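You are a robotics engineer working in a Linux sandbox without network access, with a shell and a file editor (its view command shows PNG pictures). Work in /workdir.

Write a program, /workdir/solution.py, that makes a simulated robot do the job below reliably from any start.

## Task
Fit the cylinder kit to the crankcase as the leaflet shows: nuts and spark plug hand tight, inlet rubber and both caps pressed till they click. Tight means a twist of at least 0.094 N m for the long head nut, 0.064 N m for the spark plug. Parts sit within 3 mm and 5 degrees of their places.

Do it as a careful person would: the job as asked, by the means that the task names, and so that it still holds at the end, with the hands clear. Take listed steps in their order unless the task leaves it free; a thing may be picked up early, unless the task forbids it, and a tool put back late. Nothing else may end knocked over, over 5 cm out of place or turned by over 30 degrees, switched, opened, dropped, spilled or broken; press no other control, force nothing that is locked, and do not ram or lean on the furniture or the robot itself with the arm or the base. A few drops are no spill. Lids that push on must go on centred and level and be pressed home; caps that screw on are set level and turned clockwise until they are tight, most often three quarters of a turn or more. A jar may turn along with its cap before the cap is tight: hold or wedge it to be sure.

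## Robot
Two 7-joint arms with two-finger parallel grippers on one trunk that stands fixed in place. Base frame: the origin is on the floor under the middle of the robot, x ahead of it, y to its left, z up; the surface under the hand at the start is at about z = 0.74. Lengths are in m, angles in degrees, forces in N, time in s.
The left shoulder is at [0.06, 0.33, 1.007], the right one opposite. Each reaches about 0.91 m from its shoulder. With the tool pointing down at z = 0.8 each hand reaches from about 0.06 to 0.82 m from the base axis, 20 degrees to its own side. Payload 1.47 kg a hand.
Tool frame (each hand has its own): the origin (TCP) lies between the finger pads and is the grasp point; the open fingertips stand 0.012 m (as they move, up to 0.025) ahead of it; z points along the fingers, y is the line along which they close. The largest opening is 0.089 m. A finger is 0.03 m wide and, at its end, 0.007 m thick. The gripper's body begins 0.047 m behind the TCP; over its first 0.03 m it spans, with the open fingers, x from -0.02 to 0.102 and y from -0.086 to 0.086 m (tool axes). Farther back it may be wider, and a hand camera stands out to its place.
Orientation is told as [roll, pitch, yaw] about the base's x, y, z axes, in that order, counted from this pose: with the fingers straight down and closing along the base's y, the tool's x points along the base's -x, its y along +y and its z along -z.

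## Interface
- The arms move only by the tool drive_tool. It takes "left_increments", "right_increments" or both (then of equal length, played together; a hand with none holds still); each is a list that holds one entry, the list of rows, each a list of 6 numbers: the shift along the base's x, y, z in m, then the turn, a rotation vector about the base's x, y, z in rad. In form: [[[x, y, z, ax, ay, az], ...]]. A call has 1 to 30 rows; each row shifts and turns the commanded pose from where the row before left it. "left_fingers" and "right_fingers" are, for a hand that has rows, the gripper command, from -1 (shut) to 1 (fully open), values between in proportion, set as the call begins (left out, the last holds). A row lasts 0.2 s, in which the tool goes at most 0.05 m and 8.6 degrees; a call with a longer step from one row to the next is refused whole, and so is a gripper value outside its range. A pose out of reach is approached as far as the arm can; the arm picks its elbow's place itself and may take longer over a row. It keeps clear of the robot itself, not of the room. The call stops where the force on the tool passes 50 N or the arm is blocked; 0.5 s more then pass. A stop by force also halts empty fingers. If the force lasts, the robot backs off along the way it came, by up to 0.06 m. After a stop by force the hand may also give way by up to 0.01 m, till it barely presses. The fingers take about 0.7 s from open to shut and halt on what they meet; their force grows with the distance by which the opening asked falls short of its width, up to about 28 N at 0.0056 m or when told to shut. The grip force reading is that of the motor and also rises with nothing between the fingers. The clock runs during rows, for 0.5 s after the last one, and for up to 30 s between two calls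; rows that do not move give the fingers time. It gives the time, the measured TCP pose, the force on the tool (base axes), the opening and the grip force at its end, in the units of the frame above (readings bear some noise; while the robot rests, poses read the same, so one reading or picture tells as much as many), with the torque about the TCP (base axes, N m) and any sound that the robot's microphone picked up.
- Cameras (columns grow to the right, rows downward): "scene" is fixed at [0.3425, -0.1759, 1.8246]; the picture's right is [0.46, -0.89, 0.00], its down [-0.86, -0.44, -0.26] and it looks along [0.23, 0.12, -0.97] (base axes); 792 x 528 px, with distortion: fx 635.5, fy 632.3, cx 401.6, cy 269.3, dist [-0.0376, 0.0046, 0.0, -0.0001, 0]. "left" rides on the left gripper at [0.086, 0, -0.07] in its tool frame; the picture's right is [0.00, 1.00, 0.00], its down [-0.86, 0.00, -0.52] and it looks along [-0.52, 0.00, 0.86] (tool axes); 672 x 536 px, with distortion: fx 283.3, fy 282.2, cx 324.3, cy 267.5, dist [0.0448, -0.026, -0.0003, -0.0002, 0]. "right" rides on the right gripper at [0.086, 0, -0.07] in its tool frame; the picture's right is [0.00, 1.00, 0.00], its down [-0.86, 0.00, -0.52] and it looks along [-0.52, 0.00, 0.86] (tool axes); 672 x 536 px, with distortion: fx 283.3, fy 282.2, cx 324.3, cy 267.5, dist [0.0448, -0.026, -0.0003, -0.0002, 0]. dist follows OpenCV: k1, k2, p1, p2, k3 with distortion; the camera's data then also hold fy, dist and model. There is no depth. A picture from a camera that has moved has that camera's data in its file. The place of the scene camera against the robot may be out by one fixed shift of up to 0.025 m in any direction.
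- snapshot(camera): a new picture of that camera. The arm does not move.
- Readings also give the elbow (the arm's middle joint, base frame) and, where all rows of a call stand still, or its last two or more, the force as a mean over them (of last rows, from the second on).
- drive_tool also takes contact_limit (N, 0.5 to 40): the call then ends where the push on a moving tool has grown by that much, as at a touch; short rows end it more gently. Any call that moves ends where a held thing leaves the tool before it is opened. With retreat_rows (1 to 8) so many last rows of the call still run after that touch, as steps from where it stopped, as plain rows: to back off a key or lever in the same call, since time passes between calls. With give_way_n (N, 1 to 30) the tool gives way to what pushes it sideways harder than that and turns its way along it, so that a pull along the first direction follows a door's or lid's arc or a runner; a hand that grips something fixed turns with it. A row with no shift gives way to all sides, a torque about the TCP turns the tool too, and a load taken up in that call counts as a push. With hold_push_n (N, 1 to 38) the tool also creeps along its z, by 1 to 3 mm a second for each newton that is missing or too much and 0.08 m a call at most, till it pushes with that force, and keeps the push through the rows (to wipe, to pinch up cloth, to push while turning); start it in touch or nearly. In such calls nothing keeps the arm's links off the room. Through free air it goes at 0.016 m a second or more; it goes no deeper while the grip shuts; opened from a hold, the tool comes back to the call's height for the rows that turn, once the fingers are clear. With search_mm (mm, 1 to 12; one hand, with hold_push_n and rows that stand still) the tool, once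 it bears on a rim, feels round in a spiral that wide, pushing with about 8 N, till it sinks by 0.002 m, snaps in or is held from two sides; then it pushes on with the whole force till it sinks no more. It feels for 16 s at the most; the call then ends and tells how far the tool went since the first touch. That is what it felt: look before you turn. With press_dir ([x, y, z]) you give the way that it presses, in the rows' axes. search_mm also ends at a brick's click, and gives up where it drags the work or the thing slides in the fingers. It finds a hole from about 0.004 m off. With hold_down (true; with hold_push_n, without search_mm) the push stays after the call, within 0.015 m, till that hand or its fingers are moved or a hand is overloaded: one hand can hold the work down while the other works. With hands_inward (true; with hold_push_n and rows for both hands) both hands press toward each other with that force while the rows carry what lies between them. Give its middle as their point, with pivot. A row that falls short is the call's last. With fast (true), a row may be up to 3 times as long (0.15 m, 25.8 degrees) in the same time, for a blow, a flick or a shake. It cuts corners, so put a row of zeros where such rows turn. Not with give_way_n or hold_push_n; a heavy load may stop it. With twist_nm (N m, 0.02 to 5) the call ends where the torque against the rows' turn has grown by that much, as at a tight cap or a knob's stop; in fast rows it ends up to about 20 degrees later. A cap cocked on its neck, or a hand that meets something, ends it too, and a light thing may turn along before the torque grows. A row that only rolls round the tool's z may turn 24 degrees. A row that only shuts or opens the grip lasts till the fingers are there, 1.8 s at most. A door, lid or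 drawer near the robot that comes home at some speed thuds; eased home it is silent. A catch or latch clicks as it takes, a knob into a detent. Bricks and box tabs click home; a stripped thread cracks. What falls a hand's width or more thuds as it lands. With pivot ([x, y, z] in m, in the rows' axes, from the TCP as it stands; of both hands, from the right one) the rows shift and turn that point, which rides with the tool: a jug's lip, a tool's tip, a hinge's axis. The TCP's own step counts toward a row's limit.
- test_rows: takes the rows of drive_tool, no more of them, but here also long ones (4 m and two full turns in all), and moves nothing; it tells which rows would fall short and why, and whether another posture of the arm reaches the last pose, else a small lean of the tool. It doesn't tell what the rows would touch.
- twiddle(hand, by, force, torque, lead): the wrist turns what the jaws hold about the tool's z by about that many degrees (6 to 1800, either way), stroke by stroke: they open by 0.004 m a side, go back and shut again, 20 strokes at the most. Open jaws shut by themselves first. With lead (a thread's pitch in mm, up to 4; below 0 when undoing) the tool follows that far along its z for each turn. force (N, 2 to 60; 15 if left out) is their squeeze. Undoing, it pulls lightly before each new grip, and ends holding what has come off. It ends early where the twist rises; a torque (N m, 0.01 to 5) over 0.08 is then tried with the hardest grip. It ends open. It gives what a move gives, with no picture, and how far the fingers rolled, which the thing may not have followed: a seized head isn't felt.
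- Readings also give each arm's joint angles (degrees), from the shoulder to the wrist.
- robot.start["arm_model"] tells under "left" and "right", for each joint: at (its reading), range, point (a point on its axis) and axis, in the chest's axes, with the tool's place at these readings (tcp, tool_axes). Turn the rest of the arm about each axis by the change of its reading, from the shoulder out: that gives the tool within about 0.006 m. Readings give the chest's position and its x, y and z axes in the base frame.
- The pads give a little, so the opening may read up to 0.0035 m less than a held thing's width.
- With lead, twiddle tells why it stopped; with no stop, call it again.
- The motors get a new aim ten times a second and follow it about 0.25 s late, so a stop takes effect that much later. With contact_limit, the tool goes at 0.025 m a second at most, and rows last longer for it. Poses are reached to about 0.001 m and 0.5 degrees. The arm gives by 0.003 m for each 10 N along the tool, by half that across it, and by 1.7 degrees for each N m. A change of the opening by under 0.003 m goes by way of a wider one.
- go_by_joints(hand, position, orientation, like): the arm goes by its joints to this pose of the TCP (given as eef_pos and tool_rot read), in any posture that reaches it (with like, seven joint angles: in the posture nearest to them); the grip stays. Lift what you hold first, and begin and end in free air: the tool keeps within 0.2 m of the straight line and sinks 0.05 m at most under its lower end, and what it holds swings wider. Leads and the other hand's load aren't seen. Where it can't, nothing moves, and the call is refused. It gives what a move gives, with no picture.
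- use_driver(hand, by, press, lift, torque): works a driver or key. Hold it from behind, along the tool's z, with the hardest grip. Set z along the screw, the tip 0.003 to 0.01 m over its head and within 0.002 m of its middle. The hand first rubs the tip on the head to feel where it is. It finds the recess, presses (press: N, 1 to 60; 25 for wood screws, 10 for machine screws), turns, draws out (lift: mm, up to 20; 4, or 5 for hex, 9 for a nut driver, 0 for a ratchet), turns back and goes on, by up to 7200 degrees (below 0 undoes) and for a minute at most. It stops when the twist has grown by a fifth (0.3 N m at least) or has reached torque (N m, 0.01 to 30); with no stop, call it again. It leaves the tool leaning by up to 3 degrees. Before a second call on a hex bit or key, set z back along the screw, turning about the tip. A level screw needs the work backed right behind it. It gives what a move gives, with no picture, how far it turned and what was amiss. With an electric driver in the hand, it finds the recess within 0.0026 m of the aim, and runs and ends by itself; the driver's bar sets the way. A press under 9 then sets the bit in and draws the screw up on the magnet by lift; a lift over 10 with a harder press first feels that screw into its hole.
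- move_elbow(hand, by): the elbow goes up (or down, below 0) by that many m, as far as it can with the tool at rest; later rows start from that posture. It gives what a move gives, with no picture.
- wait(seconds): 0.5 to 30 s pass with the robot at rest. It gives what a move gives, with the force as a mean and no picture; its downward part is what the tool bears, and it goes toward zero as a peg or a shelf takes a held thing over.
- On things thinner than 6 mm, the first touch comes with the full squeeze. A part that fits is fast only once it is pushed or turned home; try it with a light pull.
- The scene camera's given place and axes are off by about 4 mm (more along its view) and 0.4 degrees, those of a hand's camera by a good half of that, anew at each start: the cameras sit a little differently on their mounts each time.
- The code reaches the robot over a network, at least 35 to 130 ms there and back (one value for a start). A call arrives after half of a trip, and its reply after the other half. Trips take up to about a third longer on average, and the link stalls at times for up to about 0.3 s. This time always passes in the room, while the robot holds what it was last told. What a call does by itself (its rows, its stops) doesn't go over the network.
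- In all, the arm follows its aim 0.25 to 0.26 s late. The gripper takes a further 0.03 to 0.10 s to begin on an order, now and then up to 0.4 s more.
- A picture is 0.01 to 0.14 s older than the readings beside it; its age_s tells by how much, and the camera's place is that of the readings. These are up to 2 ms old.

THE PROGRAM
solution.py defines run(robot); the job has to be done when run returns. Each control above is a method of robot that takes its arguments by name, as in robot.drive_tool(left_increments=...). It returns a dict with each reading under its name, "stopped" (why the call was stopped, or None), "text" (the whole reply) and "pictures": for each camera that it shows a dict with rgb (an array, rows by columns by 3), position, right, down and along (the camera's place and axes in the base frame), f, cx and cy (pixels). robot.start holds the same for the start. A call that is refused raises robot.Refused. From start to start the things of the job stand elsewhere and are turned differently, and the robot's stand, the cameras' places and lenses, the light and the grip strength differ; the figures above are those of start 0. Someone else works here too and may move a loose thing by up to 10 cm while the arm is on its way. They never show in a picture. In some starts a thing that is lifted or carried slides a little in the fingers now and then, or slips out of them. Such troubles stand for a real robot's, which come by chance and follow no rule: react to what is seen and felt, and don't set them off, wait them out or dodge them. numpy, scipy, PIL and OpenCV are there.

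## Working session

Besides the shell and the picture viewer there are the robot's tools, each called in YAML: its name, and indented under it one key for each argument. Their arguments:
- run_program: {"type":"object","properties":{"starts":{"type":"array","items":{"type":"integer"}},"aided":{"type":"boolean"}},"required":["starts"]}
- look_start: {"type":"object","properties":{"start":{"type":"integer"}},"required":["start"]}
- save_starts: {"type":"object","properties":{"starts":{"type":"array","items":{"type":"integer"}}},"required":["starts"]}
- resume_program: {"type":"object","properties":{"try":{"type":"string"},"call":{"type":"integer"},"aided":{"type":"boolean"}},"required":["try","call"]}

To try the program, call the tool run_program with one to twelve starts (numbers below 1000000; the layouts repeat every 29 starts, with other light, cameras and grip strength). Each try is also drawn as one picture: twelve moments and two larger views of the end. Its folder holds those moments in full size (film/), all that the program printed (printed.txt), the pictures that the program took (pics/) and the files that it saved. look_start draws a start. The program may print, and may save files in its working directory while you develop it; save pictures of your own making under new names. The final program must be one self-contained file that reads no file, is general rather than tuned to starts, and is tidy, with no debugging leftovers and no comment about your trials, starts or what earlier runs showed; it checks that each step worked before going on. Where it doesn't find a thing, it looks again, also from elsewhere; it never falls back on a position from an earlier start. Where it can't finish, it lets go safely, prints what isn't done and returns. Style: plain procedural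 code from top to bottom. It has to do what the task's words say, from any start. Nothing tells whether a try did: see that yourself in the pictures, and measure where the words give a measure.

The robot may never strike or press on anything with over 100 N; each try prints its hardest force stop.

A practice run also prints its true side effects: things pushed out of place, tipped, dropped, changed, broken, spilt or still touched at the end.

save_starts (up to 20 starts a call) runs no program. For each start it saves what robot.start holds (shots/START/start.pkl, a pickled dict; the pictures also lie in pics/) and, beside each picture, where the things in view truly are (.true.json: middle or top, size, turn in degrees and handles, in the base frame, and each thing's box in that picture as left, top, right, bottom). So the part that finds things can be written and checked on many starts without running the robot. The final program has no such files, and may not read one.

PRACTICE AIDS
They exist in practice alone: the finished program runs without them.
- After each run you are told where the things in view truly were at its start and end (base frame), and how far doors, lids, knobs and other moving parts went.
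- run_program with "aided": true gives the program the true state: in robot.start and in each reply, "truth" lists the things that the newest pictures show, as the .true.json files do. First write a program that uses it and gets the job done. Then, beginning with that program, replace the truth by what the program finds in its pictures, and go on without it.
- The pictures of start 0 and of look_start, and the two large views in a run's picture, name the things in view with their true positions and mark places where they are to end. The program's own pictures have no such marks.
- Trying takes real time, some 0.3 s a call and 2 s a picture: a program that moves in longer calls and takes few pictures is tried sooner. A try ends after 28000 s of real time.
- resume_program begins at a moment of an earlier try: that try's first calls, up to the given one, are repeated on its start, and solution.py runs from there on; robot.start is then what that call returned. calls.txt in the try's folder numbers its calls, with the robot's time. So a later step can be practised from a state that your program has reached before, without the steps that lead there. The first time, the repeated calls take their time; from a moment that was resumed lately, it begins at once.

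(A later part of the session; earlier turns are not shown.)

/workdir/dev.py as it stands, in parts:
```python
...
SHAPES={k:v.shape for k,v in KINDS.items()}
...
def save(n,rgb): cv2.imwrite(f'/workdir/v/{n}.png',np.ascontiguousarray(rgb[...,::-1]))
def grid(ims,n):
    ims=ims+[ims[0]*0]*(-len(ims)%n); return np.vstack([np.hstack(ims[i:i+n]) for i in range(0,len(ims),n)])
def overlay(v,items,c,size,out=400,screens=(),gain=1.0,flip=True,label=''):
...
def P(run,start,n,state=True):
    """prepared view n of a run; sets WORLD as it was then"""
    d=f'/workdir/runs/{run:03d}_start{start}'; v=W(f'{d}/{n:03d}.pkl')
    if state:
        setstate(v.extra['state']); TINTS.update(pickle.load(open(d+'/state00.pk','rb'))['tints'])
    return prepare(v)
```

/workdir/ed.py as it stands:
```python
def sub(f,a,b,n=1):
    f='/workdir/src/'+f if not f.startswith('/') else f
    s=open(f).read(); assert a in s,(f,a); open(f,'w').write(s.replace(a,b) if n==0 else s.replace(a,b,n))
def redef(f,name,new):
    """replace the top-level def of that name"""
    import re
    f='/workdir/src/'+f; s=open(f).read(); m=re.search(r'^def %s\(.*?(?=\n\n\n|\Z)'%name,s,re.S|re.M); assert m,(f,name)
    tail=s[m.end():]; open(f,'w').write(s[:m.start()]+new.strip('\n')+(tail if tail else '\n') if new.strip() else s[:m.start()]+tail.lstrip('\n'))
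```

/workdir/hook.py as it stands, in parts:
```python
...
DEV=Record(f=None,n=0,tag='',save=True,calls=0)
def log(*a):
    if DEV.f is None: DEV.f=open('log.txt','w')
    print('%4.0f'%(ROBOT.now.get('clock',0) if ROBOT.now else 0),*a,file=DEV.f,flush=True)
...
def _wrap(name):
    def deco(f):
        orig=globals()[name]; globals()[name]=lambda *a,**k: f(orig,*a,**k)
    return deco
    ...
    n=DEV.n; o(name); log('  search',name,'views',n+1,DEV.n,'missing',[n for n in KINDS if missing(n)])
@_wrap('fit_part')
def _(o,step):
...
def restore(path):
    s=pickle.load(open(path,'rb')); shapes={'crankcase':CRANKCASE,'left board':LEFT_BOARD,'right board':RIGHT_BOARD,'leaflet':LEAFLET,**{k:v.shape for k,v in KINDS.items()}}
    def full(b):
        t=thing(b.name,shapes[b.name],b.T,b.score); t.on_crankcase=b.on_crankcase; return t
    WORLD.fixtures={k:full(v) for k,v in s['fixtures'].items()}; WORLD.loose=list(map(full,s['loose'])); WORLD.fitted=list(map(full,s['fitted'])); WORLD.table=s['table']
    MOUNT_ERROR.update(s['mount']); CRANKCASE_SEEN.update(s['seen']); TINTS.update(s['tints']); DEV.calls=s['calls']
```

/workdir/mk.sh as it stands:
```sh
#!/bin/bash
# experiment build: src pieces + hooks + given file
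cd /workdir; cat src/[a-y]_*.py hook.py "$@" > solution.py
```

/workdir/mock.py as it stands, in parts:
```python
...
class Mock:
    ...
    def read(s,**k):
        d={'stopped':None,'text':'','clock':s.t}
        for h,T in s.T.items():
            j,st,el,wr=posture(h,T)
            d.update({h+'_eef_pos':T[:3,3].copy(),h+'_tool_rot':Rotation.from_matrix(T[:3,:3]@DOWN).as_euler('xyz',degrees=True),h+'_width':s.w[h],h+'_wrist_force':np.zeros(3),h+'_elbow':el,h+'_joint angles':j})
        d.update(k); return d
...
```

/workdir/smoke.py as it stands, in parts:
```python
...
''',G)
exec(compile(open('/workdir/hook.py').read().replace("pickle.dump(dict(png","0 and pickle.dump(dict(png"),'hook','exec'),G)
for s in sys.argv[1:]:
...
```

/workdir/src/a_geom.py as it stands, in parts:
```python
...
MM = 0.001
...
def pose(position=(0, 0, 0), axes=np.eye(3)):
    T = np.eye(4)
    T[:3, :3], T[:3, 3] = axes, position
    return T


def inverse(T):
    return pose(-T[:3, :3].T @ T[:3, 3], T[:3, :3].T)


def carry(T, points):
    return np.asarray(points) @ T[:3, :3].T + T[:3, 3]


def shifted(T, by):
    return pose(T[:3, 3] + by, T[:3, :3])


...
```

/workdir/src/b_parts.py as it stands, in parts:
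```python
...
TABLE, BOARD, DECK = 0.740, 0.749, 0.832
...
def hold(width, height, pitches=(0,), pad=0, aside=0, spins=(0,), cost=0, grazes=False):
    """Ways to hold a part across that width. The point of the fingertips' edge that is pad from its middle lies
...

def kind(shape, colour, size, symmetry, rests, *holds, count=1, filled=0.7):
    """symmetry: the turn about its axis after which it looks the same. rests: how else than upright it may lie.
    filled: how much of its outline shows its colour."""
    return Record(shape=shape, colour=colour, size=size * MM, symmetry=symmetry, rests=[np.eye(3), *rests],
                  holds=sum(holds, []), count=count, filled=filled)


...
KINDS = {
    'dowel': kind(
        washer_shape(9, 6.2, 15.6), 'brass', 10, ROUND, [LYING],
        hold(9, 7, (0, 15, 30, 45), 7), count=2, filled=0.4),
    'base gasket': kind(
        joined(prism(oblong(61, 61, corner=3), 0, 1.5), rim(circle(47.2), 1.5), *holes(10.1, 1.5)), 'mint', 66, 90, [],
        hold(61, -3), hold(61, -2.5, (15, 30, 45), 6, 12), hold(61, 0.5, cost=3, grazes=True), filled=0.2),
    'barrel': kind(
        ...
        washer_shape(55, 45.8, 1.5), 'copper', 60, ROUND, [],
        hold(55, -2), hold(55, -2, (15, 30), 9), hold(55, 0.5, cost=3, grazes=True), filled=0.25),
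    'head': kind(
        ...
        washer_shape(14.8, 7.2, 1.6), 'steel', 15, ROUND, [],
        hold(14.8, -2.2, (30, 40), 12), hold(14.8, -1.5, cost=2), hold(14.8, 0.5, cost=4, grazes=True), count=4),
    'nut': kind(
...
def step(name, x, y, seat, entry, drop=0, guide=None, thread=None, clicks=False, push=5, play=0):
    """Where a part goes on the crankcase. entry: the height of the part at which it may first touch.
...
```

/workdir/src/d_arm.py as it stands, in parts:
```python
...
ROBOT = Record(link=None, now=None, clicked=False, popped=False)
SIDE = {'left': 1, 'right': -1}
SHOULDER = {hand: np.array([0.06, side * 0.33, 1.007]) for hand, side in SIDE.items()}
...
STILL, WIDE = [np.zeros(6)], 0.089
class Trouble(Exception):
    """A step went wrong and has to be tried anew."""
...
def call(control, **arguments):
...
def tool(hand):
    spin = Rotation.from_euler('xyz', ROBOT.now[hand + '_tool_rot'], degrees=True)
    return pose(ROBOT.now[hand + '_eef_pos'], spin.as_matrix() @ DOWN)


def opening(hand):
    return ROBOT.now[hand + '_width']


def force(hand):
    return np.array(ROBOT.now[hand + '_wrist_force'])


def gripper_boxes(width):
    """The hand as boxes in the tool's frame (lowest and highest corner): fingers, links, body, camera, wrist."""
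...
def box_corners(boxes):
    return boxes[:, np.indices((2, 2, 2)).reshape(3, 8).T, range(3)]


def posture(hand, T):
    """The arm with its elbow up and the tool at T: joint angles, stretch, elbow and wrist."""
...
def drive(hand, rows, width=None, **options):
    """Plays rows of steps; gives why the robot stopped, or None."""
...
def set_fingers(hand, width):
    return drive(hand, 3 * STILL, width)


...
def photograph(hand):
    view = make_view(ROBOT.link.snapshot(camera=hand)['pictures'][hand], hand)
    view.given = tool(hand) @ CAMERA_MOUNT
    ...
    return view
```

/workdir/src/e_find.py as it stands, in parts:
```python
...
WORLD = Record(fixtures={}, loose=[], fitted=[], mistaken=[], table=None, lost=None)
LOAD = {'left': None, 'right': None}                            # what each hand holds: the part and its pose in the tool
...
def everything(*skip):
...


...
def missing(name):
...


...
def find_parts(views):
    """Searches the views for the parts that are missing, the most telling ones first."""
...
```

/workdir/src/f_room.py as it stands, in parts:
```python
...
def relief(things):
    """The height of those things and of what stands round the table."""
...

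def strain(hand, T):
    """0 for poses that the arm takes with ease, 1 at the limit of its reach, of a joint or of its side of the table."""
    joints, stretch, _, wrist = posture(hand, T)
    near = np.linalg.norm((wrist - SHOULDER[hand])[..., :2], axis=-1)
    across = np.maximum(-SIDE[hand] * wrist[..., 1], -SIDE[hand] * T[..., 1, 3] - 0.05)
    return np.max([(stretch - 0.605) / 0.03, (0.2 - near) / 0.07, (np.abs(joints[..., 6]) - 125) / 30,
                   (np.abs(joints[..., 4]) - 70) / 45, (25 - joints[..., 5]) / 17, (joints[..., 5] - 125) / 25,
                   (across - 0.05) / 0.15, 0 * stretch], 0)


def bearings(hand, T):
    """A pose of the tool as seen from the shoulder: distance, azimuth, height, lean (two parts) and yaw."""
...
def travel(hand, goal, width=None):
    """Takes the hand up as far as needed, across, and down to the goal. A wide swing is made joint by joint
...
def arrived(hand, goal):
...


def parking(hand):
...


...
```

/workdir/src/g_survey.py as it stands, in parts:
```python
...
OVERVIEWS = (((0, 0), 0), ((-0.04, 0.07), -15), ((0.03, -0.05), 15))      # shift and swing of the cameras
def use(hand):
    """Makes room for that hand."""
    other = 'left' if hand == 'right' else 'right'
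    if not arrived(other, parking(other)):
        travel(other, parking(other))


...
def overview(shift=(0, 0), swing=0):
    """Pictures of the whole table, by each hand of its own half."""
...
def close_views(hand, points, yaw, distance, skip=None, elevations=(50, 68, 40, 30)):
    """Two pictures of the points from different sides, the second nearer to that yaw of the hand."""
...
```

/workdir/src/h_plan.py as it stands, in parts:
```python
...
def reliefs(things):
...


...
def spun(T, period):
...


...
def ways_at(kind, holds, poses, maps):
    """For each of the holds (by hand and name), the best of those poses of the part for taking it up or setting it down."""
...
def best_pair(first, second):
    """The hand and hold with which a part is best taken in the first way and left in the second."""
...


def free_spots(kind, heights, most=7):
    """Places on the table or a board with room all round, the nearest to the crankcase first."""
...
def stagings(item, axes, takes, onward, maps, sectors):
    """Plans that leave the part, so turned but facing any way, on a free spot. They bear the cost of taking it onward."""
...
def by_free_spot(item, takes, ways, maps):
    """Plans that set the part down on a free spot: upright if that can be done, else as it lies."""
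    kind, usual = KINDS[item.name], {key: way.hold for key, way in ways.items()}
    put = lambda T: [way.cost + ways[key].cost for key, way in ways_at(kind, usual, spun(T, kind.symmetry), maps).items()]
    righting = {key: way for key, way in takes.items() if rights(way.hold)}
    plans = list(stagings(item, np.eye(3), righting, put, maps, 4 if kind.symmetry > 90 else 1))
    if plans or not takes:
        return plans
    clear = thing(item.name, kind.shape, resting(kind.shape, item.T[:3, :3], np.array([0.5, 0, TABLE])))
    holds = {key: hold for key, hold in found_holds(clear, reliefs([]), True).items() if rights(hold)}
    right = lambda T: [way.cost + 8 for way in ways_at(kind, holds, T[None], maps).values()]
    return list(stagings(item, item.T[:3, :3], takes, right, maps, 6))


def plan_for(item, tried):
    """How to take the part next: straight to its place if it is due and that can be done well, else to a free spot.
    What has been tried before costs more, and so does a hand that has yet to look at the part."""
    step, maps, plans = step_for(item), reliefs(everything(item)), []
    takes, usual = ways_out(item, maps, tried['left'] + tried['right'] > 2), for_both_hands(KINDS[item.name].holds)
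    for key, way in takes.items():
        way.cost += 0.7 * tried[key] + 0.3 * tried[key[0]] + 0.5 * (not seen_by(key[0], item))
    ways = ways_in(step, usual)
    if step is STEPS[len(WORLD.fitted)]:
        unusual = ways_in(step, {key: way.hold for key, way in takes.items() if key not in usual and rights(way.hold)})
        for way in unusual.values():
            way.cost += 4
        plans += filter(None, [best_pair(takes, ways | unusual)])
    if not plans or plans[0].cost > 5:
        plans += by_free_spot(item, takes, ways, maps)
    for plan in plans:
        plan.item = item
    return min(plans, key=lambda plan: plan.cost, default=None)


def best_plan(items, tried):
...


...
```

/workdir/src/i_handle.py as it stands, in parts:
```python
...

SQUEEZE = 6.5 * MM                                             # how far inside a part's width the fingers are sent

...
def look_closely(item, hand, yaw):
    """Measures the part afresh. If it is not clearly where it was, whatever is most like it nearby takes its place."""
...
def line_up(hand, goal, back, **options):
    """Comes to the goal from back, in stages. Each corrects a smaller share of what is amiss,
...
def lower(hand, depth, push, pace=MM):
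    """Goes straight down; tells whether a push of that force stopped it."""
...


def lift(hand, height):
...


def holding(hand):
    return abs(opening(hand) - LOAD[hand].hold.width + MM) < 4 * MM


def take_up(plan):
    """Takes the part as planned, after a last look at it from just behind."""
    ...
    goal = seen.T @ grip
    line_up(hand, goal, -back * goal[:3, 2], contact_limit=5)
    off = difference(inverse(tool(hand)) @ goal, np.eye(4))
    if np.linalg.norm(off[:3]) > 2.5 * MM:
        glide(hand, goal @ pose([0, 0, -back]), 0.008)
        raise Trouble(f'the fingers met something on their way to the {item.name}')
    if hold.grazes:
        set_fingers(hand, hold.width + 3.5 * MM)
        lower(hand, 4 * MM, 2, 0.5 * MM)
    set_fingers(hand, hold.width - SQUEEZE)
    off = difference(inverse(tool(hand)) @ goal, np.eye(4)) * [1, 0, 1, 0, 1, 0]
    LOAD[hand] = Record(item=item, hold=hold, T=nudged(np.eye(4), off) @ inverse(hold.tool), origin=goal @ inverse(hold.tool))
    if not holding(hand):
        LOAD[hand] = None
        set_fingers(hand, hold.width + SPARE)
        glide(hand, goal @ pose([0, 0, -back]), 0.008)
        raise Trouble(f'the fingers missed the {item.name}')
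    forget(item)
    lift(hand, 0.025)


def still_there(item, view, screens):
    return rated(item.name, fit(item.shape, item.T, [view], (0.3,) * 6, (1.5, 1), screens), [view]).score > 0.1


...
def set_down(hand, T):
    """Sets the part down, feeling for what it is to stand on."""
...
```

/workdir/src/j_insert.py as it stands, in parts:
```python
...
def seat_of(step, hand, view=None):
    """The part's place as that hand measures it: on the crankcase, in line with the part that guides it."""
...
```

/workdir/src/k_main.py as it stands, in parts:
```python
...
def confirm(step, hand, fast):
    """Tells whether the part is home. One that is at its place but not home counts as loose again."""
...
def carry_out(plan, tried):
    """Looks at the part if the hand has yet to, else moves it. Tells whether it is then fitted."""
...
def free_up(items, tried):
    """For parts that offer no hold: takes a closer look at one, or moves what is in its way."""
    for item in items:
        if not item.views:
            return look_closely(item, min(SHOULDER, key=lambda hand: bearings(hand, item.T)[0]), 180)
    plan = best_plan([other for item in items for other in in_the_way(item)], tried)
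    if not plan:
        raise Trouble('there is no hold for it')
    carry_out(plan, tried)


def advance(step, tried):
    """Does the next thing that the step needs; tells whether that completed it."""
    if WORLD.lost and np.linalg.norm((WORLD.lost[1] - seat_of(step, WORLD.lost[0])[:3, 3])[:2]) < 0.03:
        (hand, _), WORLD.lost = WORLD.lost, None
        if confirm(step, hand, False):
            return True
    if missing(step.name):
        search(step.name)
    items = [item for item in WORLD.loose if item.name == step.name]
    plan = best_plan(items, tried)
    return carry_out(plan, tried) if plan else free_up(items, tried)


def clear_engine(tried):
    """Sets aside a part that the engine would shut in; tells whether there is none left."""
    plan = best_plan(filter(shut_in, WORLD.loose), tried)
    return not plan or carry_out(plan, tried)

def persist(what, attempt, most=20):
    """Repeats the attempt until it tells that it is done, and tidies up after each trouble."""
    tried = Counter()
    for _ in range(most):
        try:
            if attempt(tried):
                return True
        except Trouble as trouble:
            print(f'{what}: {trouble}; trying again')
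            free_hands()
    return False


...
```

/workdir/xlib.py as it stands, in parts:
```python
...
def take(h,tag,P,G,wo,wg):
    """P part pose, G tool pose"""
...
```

```bash
cd /workdir; cat > /tmp/e6.py <<'EOF'
import sys; sys.path.insert(0,'/workdir')
from ed import *
redef('f_room.py','strain','''
def strain(hand, T):
    """0 for poses that the arm takes with ease, 1 at the limit of its reach, of a joint or of its side of the table."""
    joints, stretch, _, wrist = posture(hand, T)
    near = np.linalg.norm((wrist - SHOULDER[hand])[..., :2], axis=-1)
    across = np.maximum(-SIDE[hand] * wrist[..., 1], -SIDE[hand] * T[..., 1, 3] - 0.05)
    apart = np.linalg.norm(T[..., :3, 3] - 0.247 * T[..., :3, 2] - SHOULDER[OTHER[hand]], axis=-1)
    return np.max([(stretch - 0.605) / 0.03, (0.2 - near) / 0.07, (np.abs(joints[..., 6]) - 125) / 30,
                   (np.abs(joints[..., 4]) - 70) / 45, (25 - joints[..., 5]) / 17, (joints[..., 5] - 125) / 25,
                   (across - 0.05) / 0.15, (0.29 - apart) / 0.06, 0 * stretch], 0)
''')
sub('d_arm.py',"SIDE = {'left': 1, 'right': -1}","SIDE, OTHER = {'left': 1, 'right': -1}, {'left': 'right', 'right': 'left'}")
sub('g_survey.py',"""    other = 'left' if hand == 'right' else 'right'
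    if not arrived(other, parking(other)):
        travel(other, parking(other))""","""    if not arrived(OTHER[hand], parking(OTHER[hand])):
        travel(OTHER[hand], parking(OTHER[hand]))""")
sub('h_plan.py','0.3 * tried[key[0]] +','0.3 * tried[key[0]] ** 2 +')
sub('h_plan.py','''    if plans or not takes:
        return plans''','''    if not takes or any(plan.cost < 12 for plan in plans):
        return plans''')
sub('h_plan.py','return list(stagings(item, item.T[:3, :3], takes, right, maps, 6))','return plans + list(stagings(item, item.T[:3, :3], takes, right, maps, 6))')
EOF
python3 /tmp/e6.py; cat > x10.py <<'EOF'

def st(h,tag):
    T=tool(h); log('   ',tag,'z %.2f'%((carry(T,box_corners(gripper_boxes(opening(h))[:2]))[...,2].min()-TABLE)*1000),'w %.1f'%(opening(h)*1000),'Fz %.1f'%force(h)[2],'g',ROBOT.now[h+'_grasp_force'])
def run(robot):
    ROBOT.link, ROBOT.now = robot, robot.start
    restore('/workdir/runs/027_start101/state00.pk'); DEV.n=100
    for name in ('washer','base gasket','head gasket'):
        kind=KINDS[name]; first=lambda: [i for i in WORLD.loose if i.name==name][-1]
        h='right' if name=='washer' else 'left'
        mine=lambda holds: {(h,i):x for i,x in enumerate(holds)}
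        def plan(holds):
            it=first(); t=ways_at(kind,mine(holds),spun(shifted(it.T,2*MM*Z),kind.symmetry),reliefs(everything(it))); p=best_pair(t,t); p.item=it; p.leave.rise=0; p.take.T=shifted(p.take.T,-2*MM*Z); return p
        look_closely(first(),h,180); p=plan([x for x in kind.holds if x.straight and not x.grazes]); take_up(p); W=p.hold.width
        spot=min(free_spots(kind,relief(everything())),key=lambda s:np.linalg.norm(s-SHOULDER[h])); log('spot',spot*1000)
        set_down(h,pose(spot,p.take.T[:3,:3]))
        for mode in ('light','light','push8','push20','pitch','pitchpush'):
          try:
            log('TRIAL',name,mode)
            look_closely(first(),h,180); p=plan(hold(W/MM,1.2,[25],13)[:2] if 'pitch' in mode else [x for x in kind.holds if x.grazes]); goal=p.take.T@p.hold.tool; w=W
            travel(h,shifted(goal,.012*Z),w+4*MM); line_up(h,shifted(goal,2*MM*Z),.010*Z)
            lower(h,6*MM,2,.5*MM); st(h,'touch')
            push={'push8':8,'push20':20,'pitchpush':12}.get(mode)
            if push: drive(h,6*STILL,hold_push_n=push); st(h,'pushed')
            for short in ((-.3,.4,1.1,1.8) if mode in('light','pitch') else (1.5,) if mode=='push8' else (4,)):
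                drive(h,4*STILL,w-short*MM,**({'hold_push_n':push} if push else {})); st(h,'s%.1f'%short)
                if not push and ROBOT.now[h+'_grasp_force']>1.5: break
            try: lift(h,.01)
            except Trouble: log('left')
            st(h,'lifted'); call('wait',seconds=4); st(h,'later'); photograph(h)
            lower(h,11*MM,2); set_fingers(h,w+8*MM); lift(h,.02)
          except Trouble as t:
            log('trouble',t); set_fingers(h,w+8*MM); lift(h,.02)
EOF
./mk.sh x10.py
```

```text
(no output)
```

resume_program:
  try: "027_start101"
  call: 69

```text
start 101: the program ran to its end; ended at 811 s after 476 calls; force stops 1, the hardest at 50 N; side effects: none; picture: runs/029_start101/film.png
truly, at the start (base frame, m): crankcase stand middle [0.515, -0.009, 0.833], turned -16.0 degrees; hollow dowel middle [0.709, 0.405, 0.748], turned 45.0 degrees; hollow dowel middle [0.369, -0.035, 0.748], turned 159.0 degrees; green base gasket middle [0.453, 0.165, 0.758], turned -84.0 degrees; cylinder barrel middle [0.612, 0.249, 0.791], turned -11.0 degrees; copper head gasket middle [0.491, 0.283, 0.758], turned -84.0 degrees; cylinder head middle [0.714, -0.291, 0.76], turned 160.0 degrees; head washer middle [0.445, -0.16, 0.758], turned -90.0 degrees; head washer middle [0.445, -0.202, 0.758], turned -90.0 degrees; head washer middle [0.445, -0.244, 0.758], turned -90.0 degrees; head washer middle [0.445, -0.286, 0.758], turned -90.0 degrees; reed valve block middle [0.418, 0.403, 0.756], turned 72.0 degrees; long head nut middle [0.382, -0.138, 0.753], turned -23.0 degrees; long head nut middle [0.676, -0.094, 0.753], turned -80.0 degrees; long head nut middle [0.68, -0.385, 0.753], turned -21.0 degrees; long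 head nut middle [0.443, -0.392, 0.753], turned 57.0 degrees
truly, at the end (base frame, m): crankcase stand middle [0.515, -0.009, 0.833], turned -16.0 degrees; hollow dowel middle [0.709, 0.405, 0.748], turned 45.0 degrees; green base gasket middle [0.67, 0.068, 0.741], turned -84.0 degrees; cylinder barrel middle [0.612, 0.249, 0.791], turned -11.0 degrees; copper head gasket middle [0.738, 0.144, 0.741], turned -82.0 degrees; cylinder head middle [0.714, -0.291, 0.76], turned 160.0 degrees; head washer middle [0.445, -0.16, 0.758], turned -90.0 degrees; head washer middle [0.445, -0.202, 0.758], turned -90.0 degrees; head washer middle [0.445, -0.244, 0.758], turned -90.0 degrees; head washer middle [0.415, -0.083, 0.741], turned -69.0 degrees; reed valve block middle [0.418, 0.403, 0.756], turned 72.0 degrees; long head nut middle [0.382, -0.138, 0.753], turned -23.0 degrees; long head nut middle [0.676, -0.094, 0.753], turned -80.0 degrees; long head nut middle [0.68, -0.385, 0.753], turned -21.0 degrees; long head nut middle [0.443, -0.392, 0.753], turned 57.0 degrees; spark plug middle [0.377, -0.233, 0.772], turned 45.0 degrees
```

```bash
cd /workdir; grep -v "look \|lower \| over \|  ! drive\|plan \|take " runs/029_start101/log.txt | cut -c5-120 | sed 's/  */ /g' | awk '/TRIAL/{printf "\n"} {printf "%s |", $0}' | cut -c1-400
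```

```text
 spot [412. -90. 740.] |
 TRIAL washer light | touch z 0.15 w 18.6 Fz -0.6 g 0.0 | s-0.3 z 0.17 w 14.8 Fz -1.0 g 0.1 | s0.4 z 0.17 w 14.8 Fz 1.0 g 0.1 | s1.1 z 0.86 w 14.3 Fz 0.7 g 0.2 | s1.8 z 0.86 w 14.3 Fz 2.4 g 0.6 | lifted z 10.30 w 13.5 Fz -0.4 g 0.0 | later z 10.40 w 13.5 Fz 0.2 g 0.1 |
 TRIAL washer light | touch z 0.15 w 18.4 Fz 0.5 g 0.1 | s-0.3 z 0.17 w 15.0 Fz 0.1 g 0.0 | s0.4 z 0.18 w 14.2 Fz -0.4 g 0.0 | s1.1 z 0.18 w 14.2 Fz 0.1 g 0.3 | s1.8 z 1.64 w 11.7 Fz 4.2 g 0.0 | lifted z 10.74 w 12.6 Fz -1.2 g 0.0 | later z 10.64 w 12.6 Fz -0.1 g 0.1 |
 TRIAL washer push8 | touch z 0.37 w 18.7 Fz 0.5 g 0.0 | pushed z 0.28 w 19.3 Fz 7.4 g 1.4 | s1.5 z 1.30 w 13.4 Fz 7.1 g 0.2 | lifted z 7.27 w 12.6 Fz 0.1 g 0.1 | later z 7.19 w 12.6 Fz -0.3 g 0.1 |
 TRIAL washer push20 | touch z 0.30 w 18.2 Fz 1.2 g 0.1 | pushed z 0.05 w 19.1 Fz 18.9 g 2.3 | s4.0 z 0.31 w 14.2 Fz 19.8 g 12.4 | left | lifted z 2.35 w 12.5 Fz 1.2 g 0.0 | later z 2.40 w 10.6 Fz -0.4 g 0.0 |
 TRIAL washer pitch | touch z 0.18 w 18.4 Fz 0.3 g 0.1 | s-0.3 z 0.19 w 15.2 Fz 0.8 g 0.1 | s0.4 z 0.10 w 14.5 Fz -0.1 g 0.1 | s1.1 z 0.20 w 14.5 Fz 0.8 g 0.2 | s1.8 z 0.23 w 13.2 Fz -0.3 g 0.1 | lifted z 9.43 w 13.2 Fz -0.2 g 0.1 | later z 9.33 w 13.2 Fz 0.0 g 0.1 |
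 TRIAL washer pitchpush | touch z -0.25 w 18.5 Fz 0.4 g 0.2 | pushed z -0.20 w 18.5 Fz 12.3 g 1.5 | s4.0 z 0.58 w 8.7 Fz 2.2 g 0.6 | lifted z 10.00 w 10.8 Fz -0.2 g 0.0 | later z 10.02 w 10.8 Fz -0.4 g 0.1 | spot [668. 70. 740.] |
 TRIAL base gasket light | touch z 0.13 w 64.7 Fz -0.1 g 0.1 | s-0.3 z 0.33 w 60.8 Fz 2.5 g 1.1 | s0.4 z 0.33 w 60.8 Fz 1.8 g 0.6 | s1.1 z 1.56 w 59.0 Fz 4.9 g 0.4 | s1.8 z 1.56 w 59.0 Fz 4.8 g 0.4 | lifted z 8.96 w 59.0 Fz 0.6 g 0.0 | later z 8.86 w 59.0 Fz 0.4 g 0.1 |
 TRIAL base gasket light | touch z 0.25 w 64.7 Fz 0.1 g 0.1 | s-0.3 z 0.24 w 61.1 Fz 1.5 g 0.1 | s0.4 z 0.33 w 61.5 Fz 2.8 g 0.5 | s1.1 z 1.31 w 60.2 Fz 3.3 g 1.3 | s1.8 z 1.97 w 58.5 Fz 5.8 g 0.6 | lifted z 9.60 w 59.2 Fz 0.0 g 0.0 | later z 9.60 w 59.2 Fz 0.1 g 0.1 |
 TRIAL base gasket push8 | touch z 0.17 w 64.8 Fz -0.3 g 0.2 | pushed z 0.04 w 64.4 Fz 6.9 g 1.2 | s1.5 z 1.25 w 59.7 Fz 8.1 g 4.3 | lifted z 4.76 w 59.2 Fz 0.6 g 0.1 | later z 4.86 w 59.2 Fz -0.1 g 0.0 |
 TRIAL base gasket push20 | touch z 0.23 w 64.9 Fz 0.3 g 0.3 | pushed z -0.04 w 66.5 Fz 21.0 g 9.6 | s4.0 z 0.39 w 59.3 Fz 20.7 g 11.7 | left | lifted z 2.16 w 55.1 Fz 2.5 g 0.8 | later z 1.63 w 57.2 Fz 1.6 g 0.3 |
 TRIAL base gasket pitch | touch z -0.05 w 65.1 Fz -0.5 g 0.0 | s-0.3 z -0.15 w 60.9 Fz 1.6 g 0.7 | s0.4 z -0.15 w 60.9 Fz 2.8 g 0.4 | s1.1 z -0.05 w 60.9 Fz 2.4 g 4.6 | lifted z 8.15 w 60.9 Fz 0.9 g 4.0 | later z 8.25 w 60.9 Fz 0.0 g 3.9 |
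 TRIAL base gasket pitchpush | touch z -0.07 w 64.9 Fz 0.0 g 0.0 | pushed z -0.28 w 67.9 Fz 8.9 g 0.1 | s4.0 z -0.02 w 61.0 Fz 11.8 g 15.6 | lifted z 0.97 w 61.0 Fz -1.1 g 15.1 | later z 1.17 w 61.0 Fz 0.9 g 12.9 | spot [736. 142. 740.] |
 TRIAL head gasket light | touch z 0.18 w 58.7 Fz 1.3 g 0.8 | s-0.3 z 0.10 w 55.3 Fz 2.6 g 0.2 | s0.4 z 0.10 w 55.3 Fz 2.0 g 1.3 | s1.1 z -0.04 w 54.2 Fz 2.0 g 1.5 | s1.8 z 1.31 w 52.7 Fz 4.8 g 0.3 | left | lifted z 5.96 w 52.4 Fz 0.0 g 0.0 | later z 6.36 w 52.4 Fz 0.3 g 0.1 |
 TRIAL head gasket light | touch z 0.25 w 58.7 Fz 0.2 g 0.4 | s-0.3 z 0.23 w 55.5 Fz 1.6 g 0.4 | s0.4 z 0.15 w 54.7 Fz 1.8 g 0.1 | s1.1 z 0.33 w 53.9 Fz 2.9 g 1.3 | s1.8 z 0.23 w 53.9 Fz 1.9 g 1.6 | lifted z 8.94 w 53.4 Fz 0.3 g 0.1 | later z 8.74 w 53.4 Fz 0.9 g 0.1 |
 TRIAL head gasket push8 | touch z 0.22 w 58.8 Fz 1.2 g 0.3 | pushed z 0.17 w 60.0 Fz 8.2 g 2.3 | trouble the part slipped from the fingers |
 TRIAL head gasket push20 | touch z 0.28 w 58.9 Fz 0.9 g 0.5 | pushed z 0.08 w 61.3 Fz 20.8 g 8.9 | s4.0 z 0.11 w 54.4 Fz 19.6 g 12.7 | lifted z 0.12 w 54.1 Fz 6.4 g 12.0 | later z 0.12 w 54.1 Fz 7.3 g 11.5 |
 TRIAL head gasket pitch | touch z 0.07 w 59.1 Fz 1.3 g 0.4 | s-0.3 z -0.15 w 55.2 Fz 2.5 g 0.9 | s0.4 z -0.15 w 55.2 Fz 1.7 g 0.5 | s1.1 z 0.04 w 53.8 Fz 1.4 g 2.9 | lifted z 9.34 w 53.8 Fz -0.5 g 2.5 | later z 9.14 w 53.8 Fz -0.2 g 1.9 |
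 TRIAL head gasket pitchpush | touch z -0.19 w 58.8 Fz 1.0 g 0.0 | pushed z 0.08 w 58.8 Fz 11.6 g 4.1 | s4.0 z -0.02 w 53.2 Fz 11.3 g 8.1 | lifted z 0.83 w 53.2 Fz -0.5 g 7.4 | later z 0.88 w 53.2 Fz 0.8 g 8.0 |
```

```bash
cd /workdir; python3 - <<'EOF'
s=open('/workdir/x10.py').read()
a=s.index("        for mode in"); s=s[:a]+'''        for pitch,pad,push,short in (((25,15.2,0,2),(25,15.2,6,2),(25,15.2,6,4),(40,15.2,0,2),(40,15.2,6,2),(40,15.2,6,4),(12,14.7,6,2),(40,16.2,12,3)) if name=='washer' else ((25,15,0,2),(25,15,6,2.5),(40,15,6,2.5),(25,15,10,5))):
          try:
            log('TRIAL',name,pitch,pad,push,short)
            look_closely(first(),h,180); p=plan(hold(W/MM,.5,[pitch],pad)[:2]); goal=p.take.T@p.hold.tool; w=W
            travel(h,shifted(goal,.012*Z),w+4*MM); line_up(h,shifted(goal,1*MM*Z),.011*Z)
            lower(h,4*MM,2,.5*MM); st(h,'touch'); log('x %.1f'%((inverse(goal)@tool(h))[0,3]*1000))
            if push: drive(h,4*STILL,hold_push_n=push)
            drive(h,4*STILL,w-short*MM); st(h,'shut')
            try: lift(h,.02)
            except Trouble: log('left')
            st(h,'lifted')
            if ROBOT.now[h+'_grasp_force']>.8: call('wait',seconds=20); st(h,'later')
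            lower(h,21*MM,2); set_fingers(h,w+8*MM); lift(h,.02)
          except Trouble as t:
            log('trouble',t); set_fingers(h,w+8*MM); lift(h,.02)
'''
open('/workdir/x10.py','w').write(s)
EOF
./mk.sh x10.py
```

```text
(no output)
```

resume_program:
  try: "027_start101"
  call: 69

```text
start 101: the program ran to its end; ended at 937 s after 397 calls; force stops 0; side effects: none; picture: runs/030_start101/film.png
truly, at the start (base frame, m): crankcase stand middle [0.515, -0.009, 0.833], turned -16.0 degrees; hollow dowel middle [0.709, 0.405, 0.748], turned 45.0 degrees; hollow dowel middle [0.369, -0.035, 0.748], turned 159.0 degrees; green base gasket middle [0.453, 0.165, 0.758], turned -84.0 degrees; cylinder barrel middle [0.612, 0.249, 0.791], turned -11.0 degrees; copper head gasket middle [0.491, 0.283, 0.758], turned -84.0 degrees; cylinder head middle [0.714, -0.291, 0.76], turned 160.0 degrees; head washer middle [0.445, -0.16, 0.758], turned -90.0 degrees; head washer middle [0.445, -0.202, 0.758], turned -90.0 degrees; head washer middle [0.445, -0.244, 0.758], turned -90.0 degrees; head washer middle [0.445, -0.286, 0.758], turned -90.0 degrees; reed valve block middle [0.418, 0.403, 0.756], turned 72.0 degrees; long head nut middle [0.382, -0.138, 0.753], turned -23.0 degrees; long head nut middle [0.676, -0.094, 0.753], turned -80.0 degrees; long head nut middle [0.68, -0.385, 0.753], turned -21.0 degrees; long head nut middle [0.443, -0.392, 0.753], turned 57.0 degrees
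truly, at the end (base frame, m): crankcase stand middle [0.515, -0.009, 0.833], turned -16.0 degrees; hollow dowel middle [0.709, 0.405, 0.748], turned 45.0 degrees; green base gasket middle [0.671, 0.066, 0.741], turned -83.0 degrees; cylinder barrel middle [0.612, 0.249, 0.791], turned -11.0 degrees; copper head gasket middle [0.739, 0.14, 0.741], turned -82.0 degrees; cylinder head middle [0.714, -0.291, 0.76], turned 160.0 degrees; head washer middle [0.445, -0.16, 0.758], turned -90.0 degrees; head washer middle [0.445, -0.202, 0.758], turned -90.0 degrees; head washer middle [0.445, -0.244, 0.758], turned -90.0 degrees; head washer middle [0.422, -0.088, 0.741], turned -87.0 degrees; reed valve block middle [0.418, 0.403, 0.756], turned 72.0 degrees; long head nut middle [0.382, -0.138, 0.753], turned -23.0 degrees; long head nut middle [0.676, -0.094, 0.753], turned -80.0 degrees; long head nut middle [0.68, -0.385, 0.753], turned -21.0 degrees; long head nut middle [0.443, -0.392, 0.753], turned 57.0 degrees; spark plug middle [0.377, -0.233, 0.772], turned 45.0 degrees
```

```bash
cd /workdir; grep -v "look \|lower \| over \|  ! drive\|plan \|take " runs/030_start101/log.txt | cut -c5-120 | sed 's/  */ /g' | awk '/TRIAL/{printf "\n"} {printf "%s |", $0}' | cut -c1-400
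```

```text
 spot [412. -90. 740.] |
 TRIAL washer 25 15.2 0 2 | touch z 0.12 w 19.0 Fz -0.3 g 0.1 | x -0.6 | shut z 0.39 w 13.8 Fz 1.1 g 1.9 | lifted z 19.59 w 13.8 Fz 0.3 g 2.7 | later z 19.49 w 13.8 Fz 0.0 g 2.4 |
 TRIAL washer 25 15.2 6 2 | touch z -0.29 w 18.2 Fz -0.2 g 0.0 | x -0.1 | shut z -0.16 w 13.7 Fz 5.6 g 2.9 | lifted z 17.36 w 13.7 Fz 0.0 g 2.7 | later z 17.36 w 13.7 Fz -0.4 g 2.4 |
 TRIAL washer 25 15.2 6 4 | touch z -0.13 w 18.2 Fz 0.4 g 0.0 | x 0.2 | shut z -0.38 w 13.7 Fz 7.4 g 7.8 | lifted z 17.90 w 13.7 Fz 0.9 g 10.5 | later z 17.90 w 13.7 Fz 0.5 g 10.6 |
 TRIAL washer 40 15.2 0 2 | touch z -0.37 w 18.4 Fz 0.8 g 0.1 | x 0.1 | shut z -0.24 w 14.1 Fz -0.3 g 2.7 | lifted z 20.06 w 14.1 Fz -0.3 g 2.3 | later z 20.06 w 14.1 Fz -0.2 g 2.5 |
 TRIAL washer 40 15.2 6 2 | touch z -0.25 w 18.0 Fz -0.4 g 0.1 | x 0.9 | shut z -0.34 w 14.0 Fz 4.1 g 2.7 | lifted z 16.78 w 14.0 Fz -0.1 g 3.7 | later z 16.78 w 14.0 Fz 1.0 g 3.2 |
 TRIAL washer 40 15.2 6 4 | touch z -0.50 w 18.6 Fz -0.6 g 0.0 | x -0.0 | shut z 0.07 w 13.6 Fz 5.5 g 7.9 | left | lifted z 5.39 w 12.5 Fz -1.0 g 0.2 |
 TRIAL washer 12 14.7 6 2 | touch z -0.14 w 18.3 Fz 1.0 g 0.1 | x -0.5 | shut z -0.09 w 14.9 Fz 5.8 g 0.1 | lifted z 16.68 w 12.6 Fz -0.8 g 0.1 |
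 TRIAL washer 40 16.2 12 3 | touch z -0.39 w 18.6 Fz -0.4 g 0.0 | x 0.9 | shut z -0.21 w 14.1 Fz 7.0 g 5.9 | lifted z 15.95 w 14.1 Fz 0.1 g 6.3 | later z 15.85 w 13.7 Fz -0.1 g 5.4 | spot [668. 70. 740.] |
 TRIAL base gasket 25 15 0 2 | touch z -0.05 w 64.8 Fz 0.0 g 0.1 | x -0.3 | shut z -0.03 w 61.0 Fz 2.4 g 7.0 | lifted z 18.57 w 61.0 Fz 0.1 g 6.5 | later z 18.57 w 61.0 Fz 0.3 g 6.2 |
 TRIAL base gasket 25 15 6 2.5 | touch z -0.08 w 64.8 Fz -0.2 g 0.3 | x -0.5 | shut z 0.11 w 60.9 Fz 4.4 g 9.1 | lifted z 14.81 w 60.9 Fz -0.1 g 8.3 | later z 14.81 w 60.9 Fz 0.1 g 9.2 |
 TRIAL base gasket 40 15 6 2.5 | touch z -0.20 w 65.0 Fz 0.7 g 0.2 | x -0.7 | shut z -0.24 w 60.7 Fz 7.7 g 8.3 | lifted z 14.25 w 60.7 Fz 0.3 g 7.8 | later z 14.15 w 60.7 Fz -0.2 g 8.0 |
 TRIAL base gasket 25 15 10 5 | touch z -0.03 w 64.4 Fz 0.8 g 0.1 | x -0.9 | shut z 0.03 w 60.8 Fz 9.2 g 15.1 | lifted z 13.32 w 60.8 Fz -0.2 g 15.7 | later z 13.12 w 60.8 Fz -0.1 g 15.3 | spot [736. 138. 740.] |
 TRIAL head gasket 25 15 0 2 | touch z -0.12 w 58.9 Fz -0.3 g 0.0 | x 0.1 | shut z 0.05 w 54.0 Fz 3.0 g 1.5 | lifted z 19.27 w 52.8 Fz 0.8 g 0.1 |
 TRIAL head gasket 25 15 6 2.5 | touch z -0.23 w 58.6 Fz -0.3 g 0.1 | x 0.8 | shut z -0.10 w 54.0 Fz 5.7 g 2.8 | lifted z 15.05 w 54.0 Fz -0.1 g 2.9 | later z 14.85 w 54.0 Fz -0.2 g 3.1 |
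 TRIAL head gasket 40 15 6 2.5 | touch z -0.35 w 58.7 Fz 0.8 g 0.4 | x 0.6 | shut z -0.26 w 54.1 Fz 6.8 g 3.7 | lifted z 14.54 w 54.1 Fz -0.6 g 4.0 | later z 14.54 w 54.1 Fz 0.5 g 3.6 |
 TRIAL head gasket 25 15 10 5 | touch z -0.02 w 58.3 Fz -0.5 g 0.1 | x 0.0 | shut z -0.18 w 53.6 Fz 10.0 g 13.3 | left | lifted z 6.15 w 52.9 Fz 1.1 g 0.4 |
```

```bash
cd /workdir; export OMP_NUM_THREADS=1 OPENBLAS_NUM_THREADS=1; cat > /tmp/e7.py <<'EOF'
import sys; sys.path.insert(0,'/workdir')
from ed import *
sub('b_parts.py','hold(61, 0.5, cost=3, grazes=True)','graze(61)')
sub('b_parts.py','hold(55, 0.5, cost=3, grazes=True)','graze(55)')
sub('b_parts.py','hold(14.8, 0.5, cost=4, grazes=True)','graze(14.8)')
sub('b_parts.py','''def kind(shape''','''def graze(width):
    """Ways to hold a thin part that lies flat: only the corners of the pads get down far enough."""
    return hold(width, 0.8, (25, 38), 15.2, cost=4, grazes=True)


def kind(shape''')
sub('i_handle.py','''        lower(hand, 4 * MM, 2, 0.5 * MM)
    set_fingers(hand, hold.width - SQUEEZE)
''','''        lower(hand, 4 * MM, 2, 0.5 * MM)
        drive(hand, 4 * STILL, hold_push_n=6)
    set_fingers(hand, hold.width - (PINCH if hold.grazes else SQUEEZE))
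''')
sub('i_handle.py','''SQUEEZE = 6.5 * MM                                             # how far inside a part's width the fingers are sent''','''SQUEEZE, PINCH = 6.5 * MM, 3 * MM                              # how far inside a part's width the fingers are sent''')
sub('i_handle.py','''    return abs(opening(hand) - LOAD[hand].hold.width + MM) < 4 * MM''','''    return abs(opening(hand) - LOAD[hand].hold.width + MM) < 4 * MM and ROBOT.now[hand + '_grasp_force'] > 1''')
sub('i_handle.py','''    lift(hand, 0.025)


def still_there''','''    lift(hand, 0.025)
    if not holding(hand):
        raise Trouble('the part slipped from the fingers')


def still_there''')
redef('g_survey.py','search','''
def look_round(hand, point):
    """Searches round the place where a part went missing."""
    use(hand)
    find_parts([view for yaw in (190, 350) for view in close_views(hand, np.r_[point[:2], BOARD], yaw, 0.28)])


def search(name):
    """Searches the whole table for a part, from more and more places."""
    views, wanted = [], missing(name)
    for shift, swing in OVERVIEWS[::-1]:
        if missing(name) == wanted:
            views += overview(shift, swing)
            find_parts(views)
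    if missing(name) == wanted:
        WORLD.mistaken.clear()
        find_parts(views)
''')
redef('k_main.py','advance','''
def advance(step, tried):
    """Does the next thing that the step needs; tells whether that completed it."""
    if WORLD.lost:
        (hand, point), WORLD.lost = WORLD.lost, None
        if np.linalg.norm((point - seat_of(step, hand)[:3, 3])[:2]) < 0.03 and confirm(step, hand, False):
            return True
        WORLD.lost = None
        if missing(step.name):
            look_round(hand, point)
    items = [item for item in WORLD.loose if item.name == step.name]
    if not items:
        tried['attempts'] += 4
        return search(step.name)
    plan = best_plan(items, tried)
    return carry_out(plan, tried) if plan else free_up(items, tried)
''')
sub('k_main.py','''    if not plan:
        raise Trouble('there is no hold for it')''','''    if not plan:
        tried['attempts'] += 4
        for item in items:
            item.views = []
        raise Trouble('there is no hold for it')''')
sub('k_main.py','''    for _ in range(most):
        try:''','''    while tried['attempts'] < most:
        tried['attempts'] += 1
        try:''')
sub('k_main.py','most=20','most=24')
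sub('/workdir/hook.py','''@_wrap('fit_part')''','''@_wrap('look_round')
def _(o,hand,point):
    n=DEV.n; o(hand,point); log('  search near views',n+1,DEV.n,'missing',[n for n in KINDS if missing(n)])
@_wrap('fit_part')''')
EOF
python3 /tmp/e7.py
cat > v2.py <<'EOF'
# python3 v2.py run start views... : held part overlay (as planned)
from dev import *
run,start=map(int,sys.argv[1:3]); ims=[]
for n in map(int,sys.argv[3:]):
    v=P(run,start,n); L=v.extra['load']
    if L: name,T,h=L; T=v.tool@T; ims.append(overlay(v,[(SHAPES[name],T)],T[:3,3],max(.045,KINDS[name].size*1.8),330,gain=1.4))
    else:
        c=carry(v.tool,[0,0,.04]); ims.append(overlay(v,[(i.shape,i.T) for i in WORLD.loose],c,.08,330,gain=1.4))
save('a',grid(ims,4))
EOF
python3 v2.py 27 101 73 74 75 79; cp v/a.png v/b.png; python3 v2.py 27 103 69 77 36 35; python3 -c "
import cv2,numpy as np
cv2.imwrite('/workdir/v/a.png',np.vstack([cv2.imread('/workdir/v/b.png'),cv2.imread('/workdir/v/a.png')]))"
```

```text
(no output)
```

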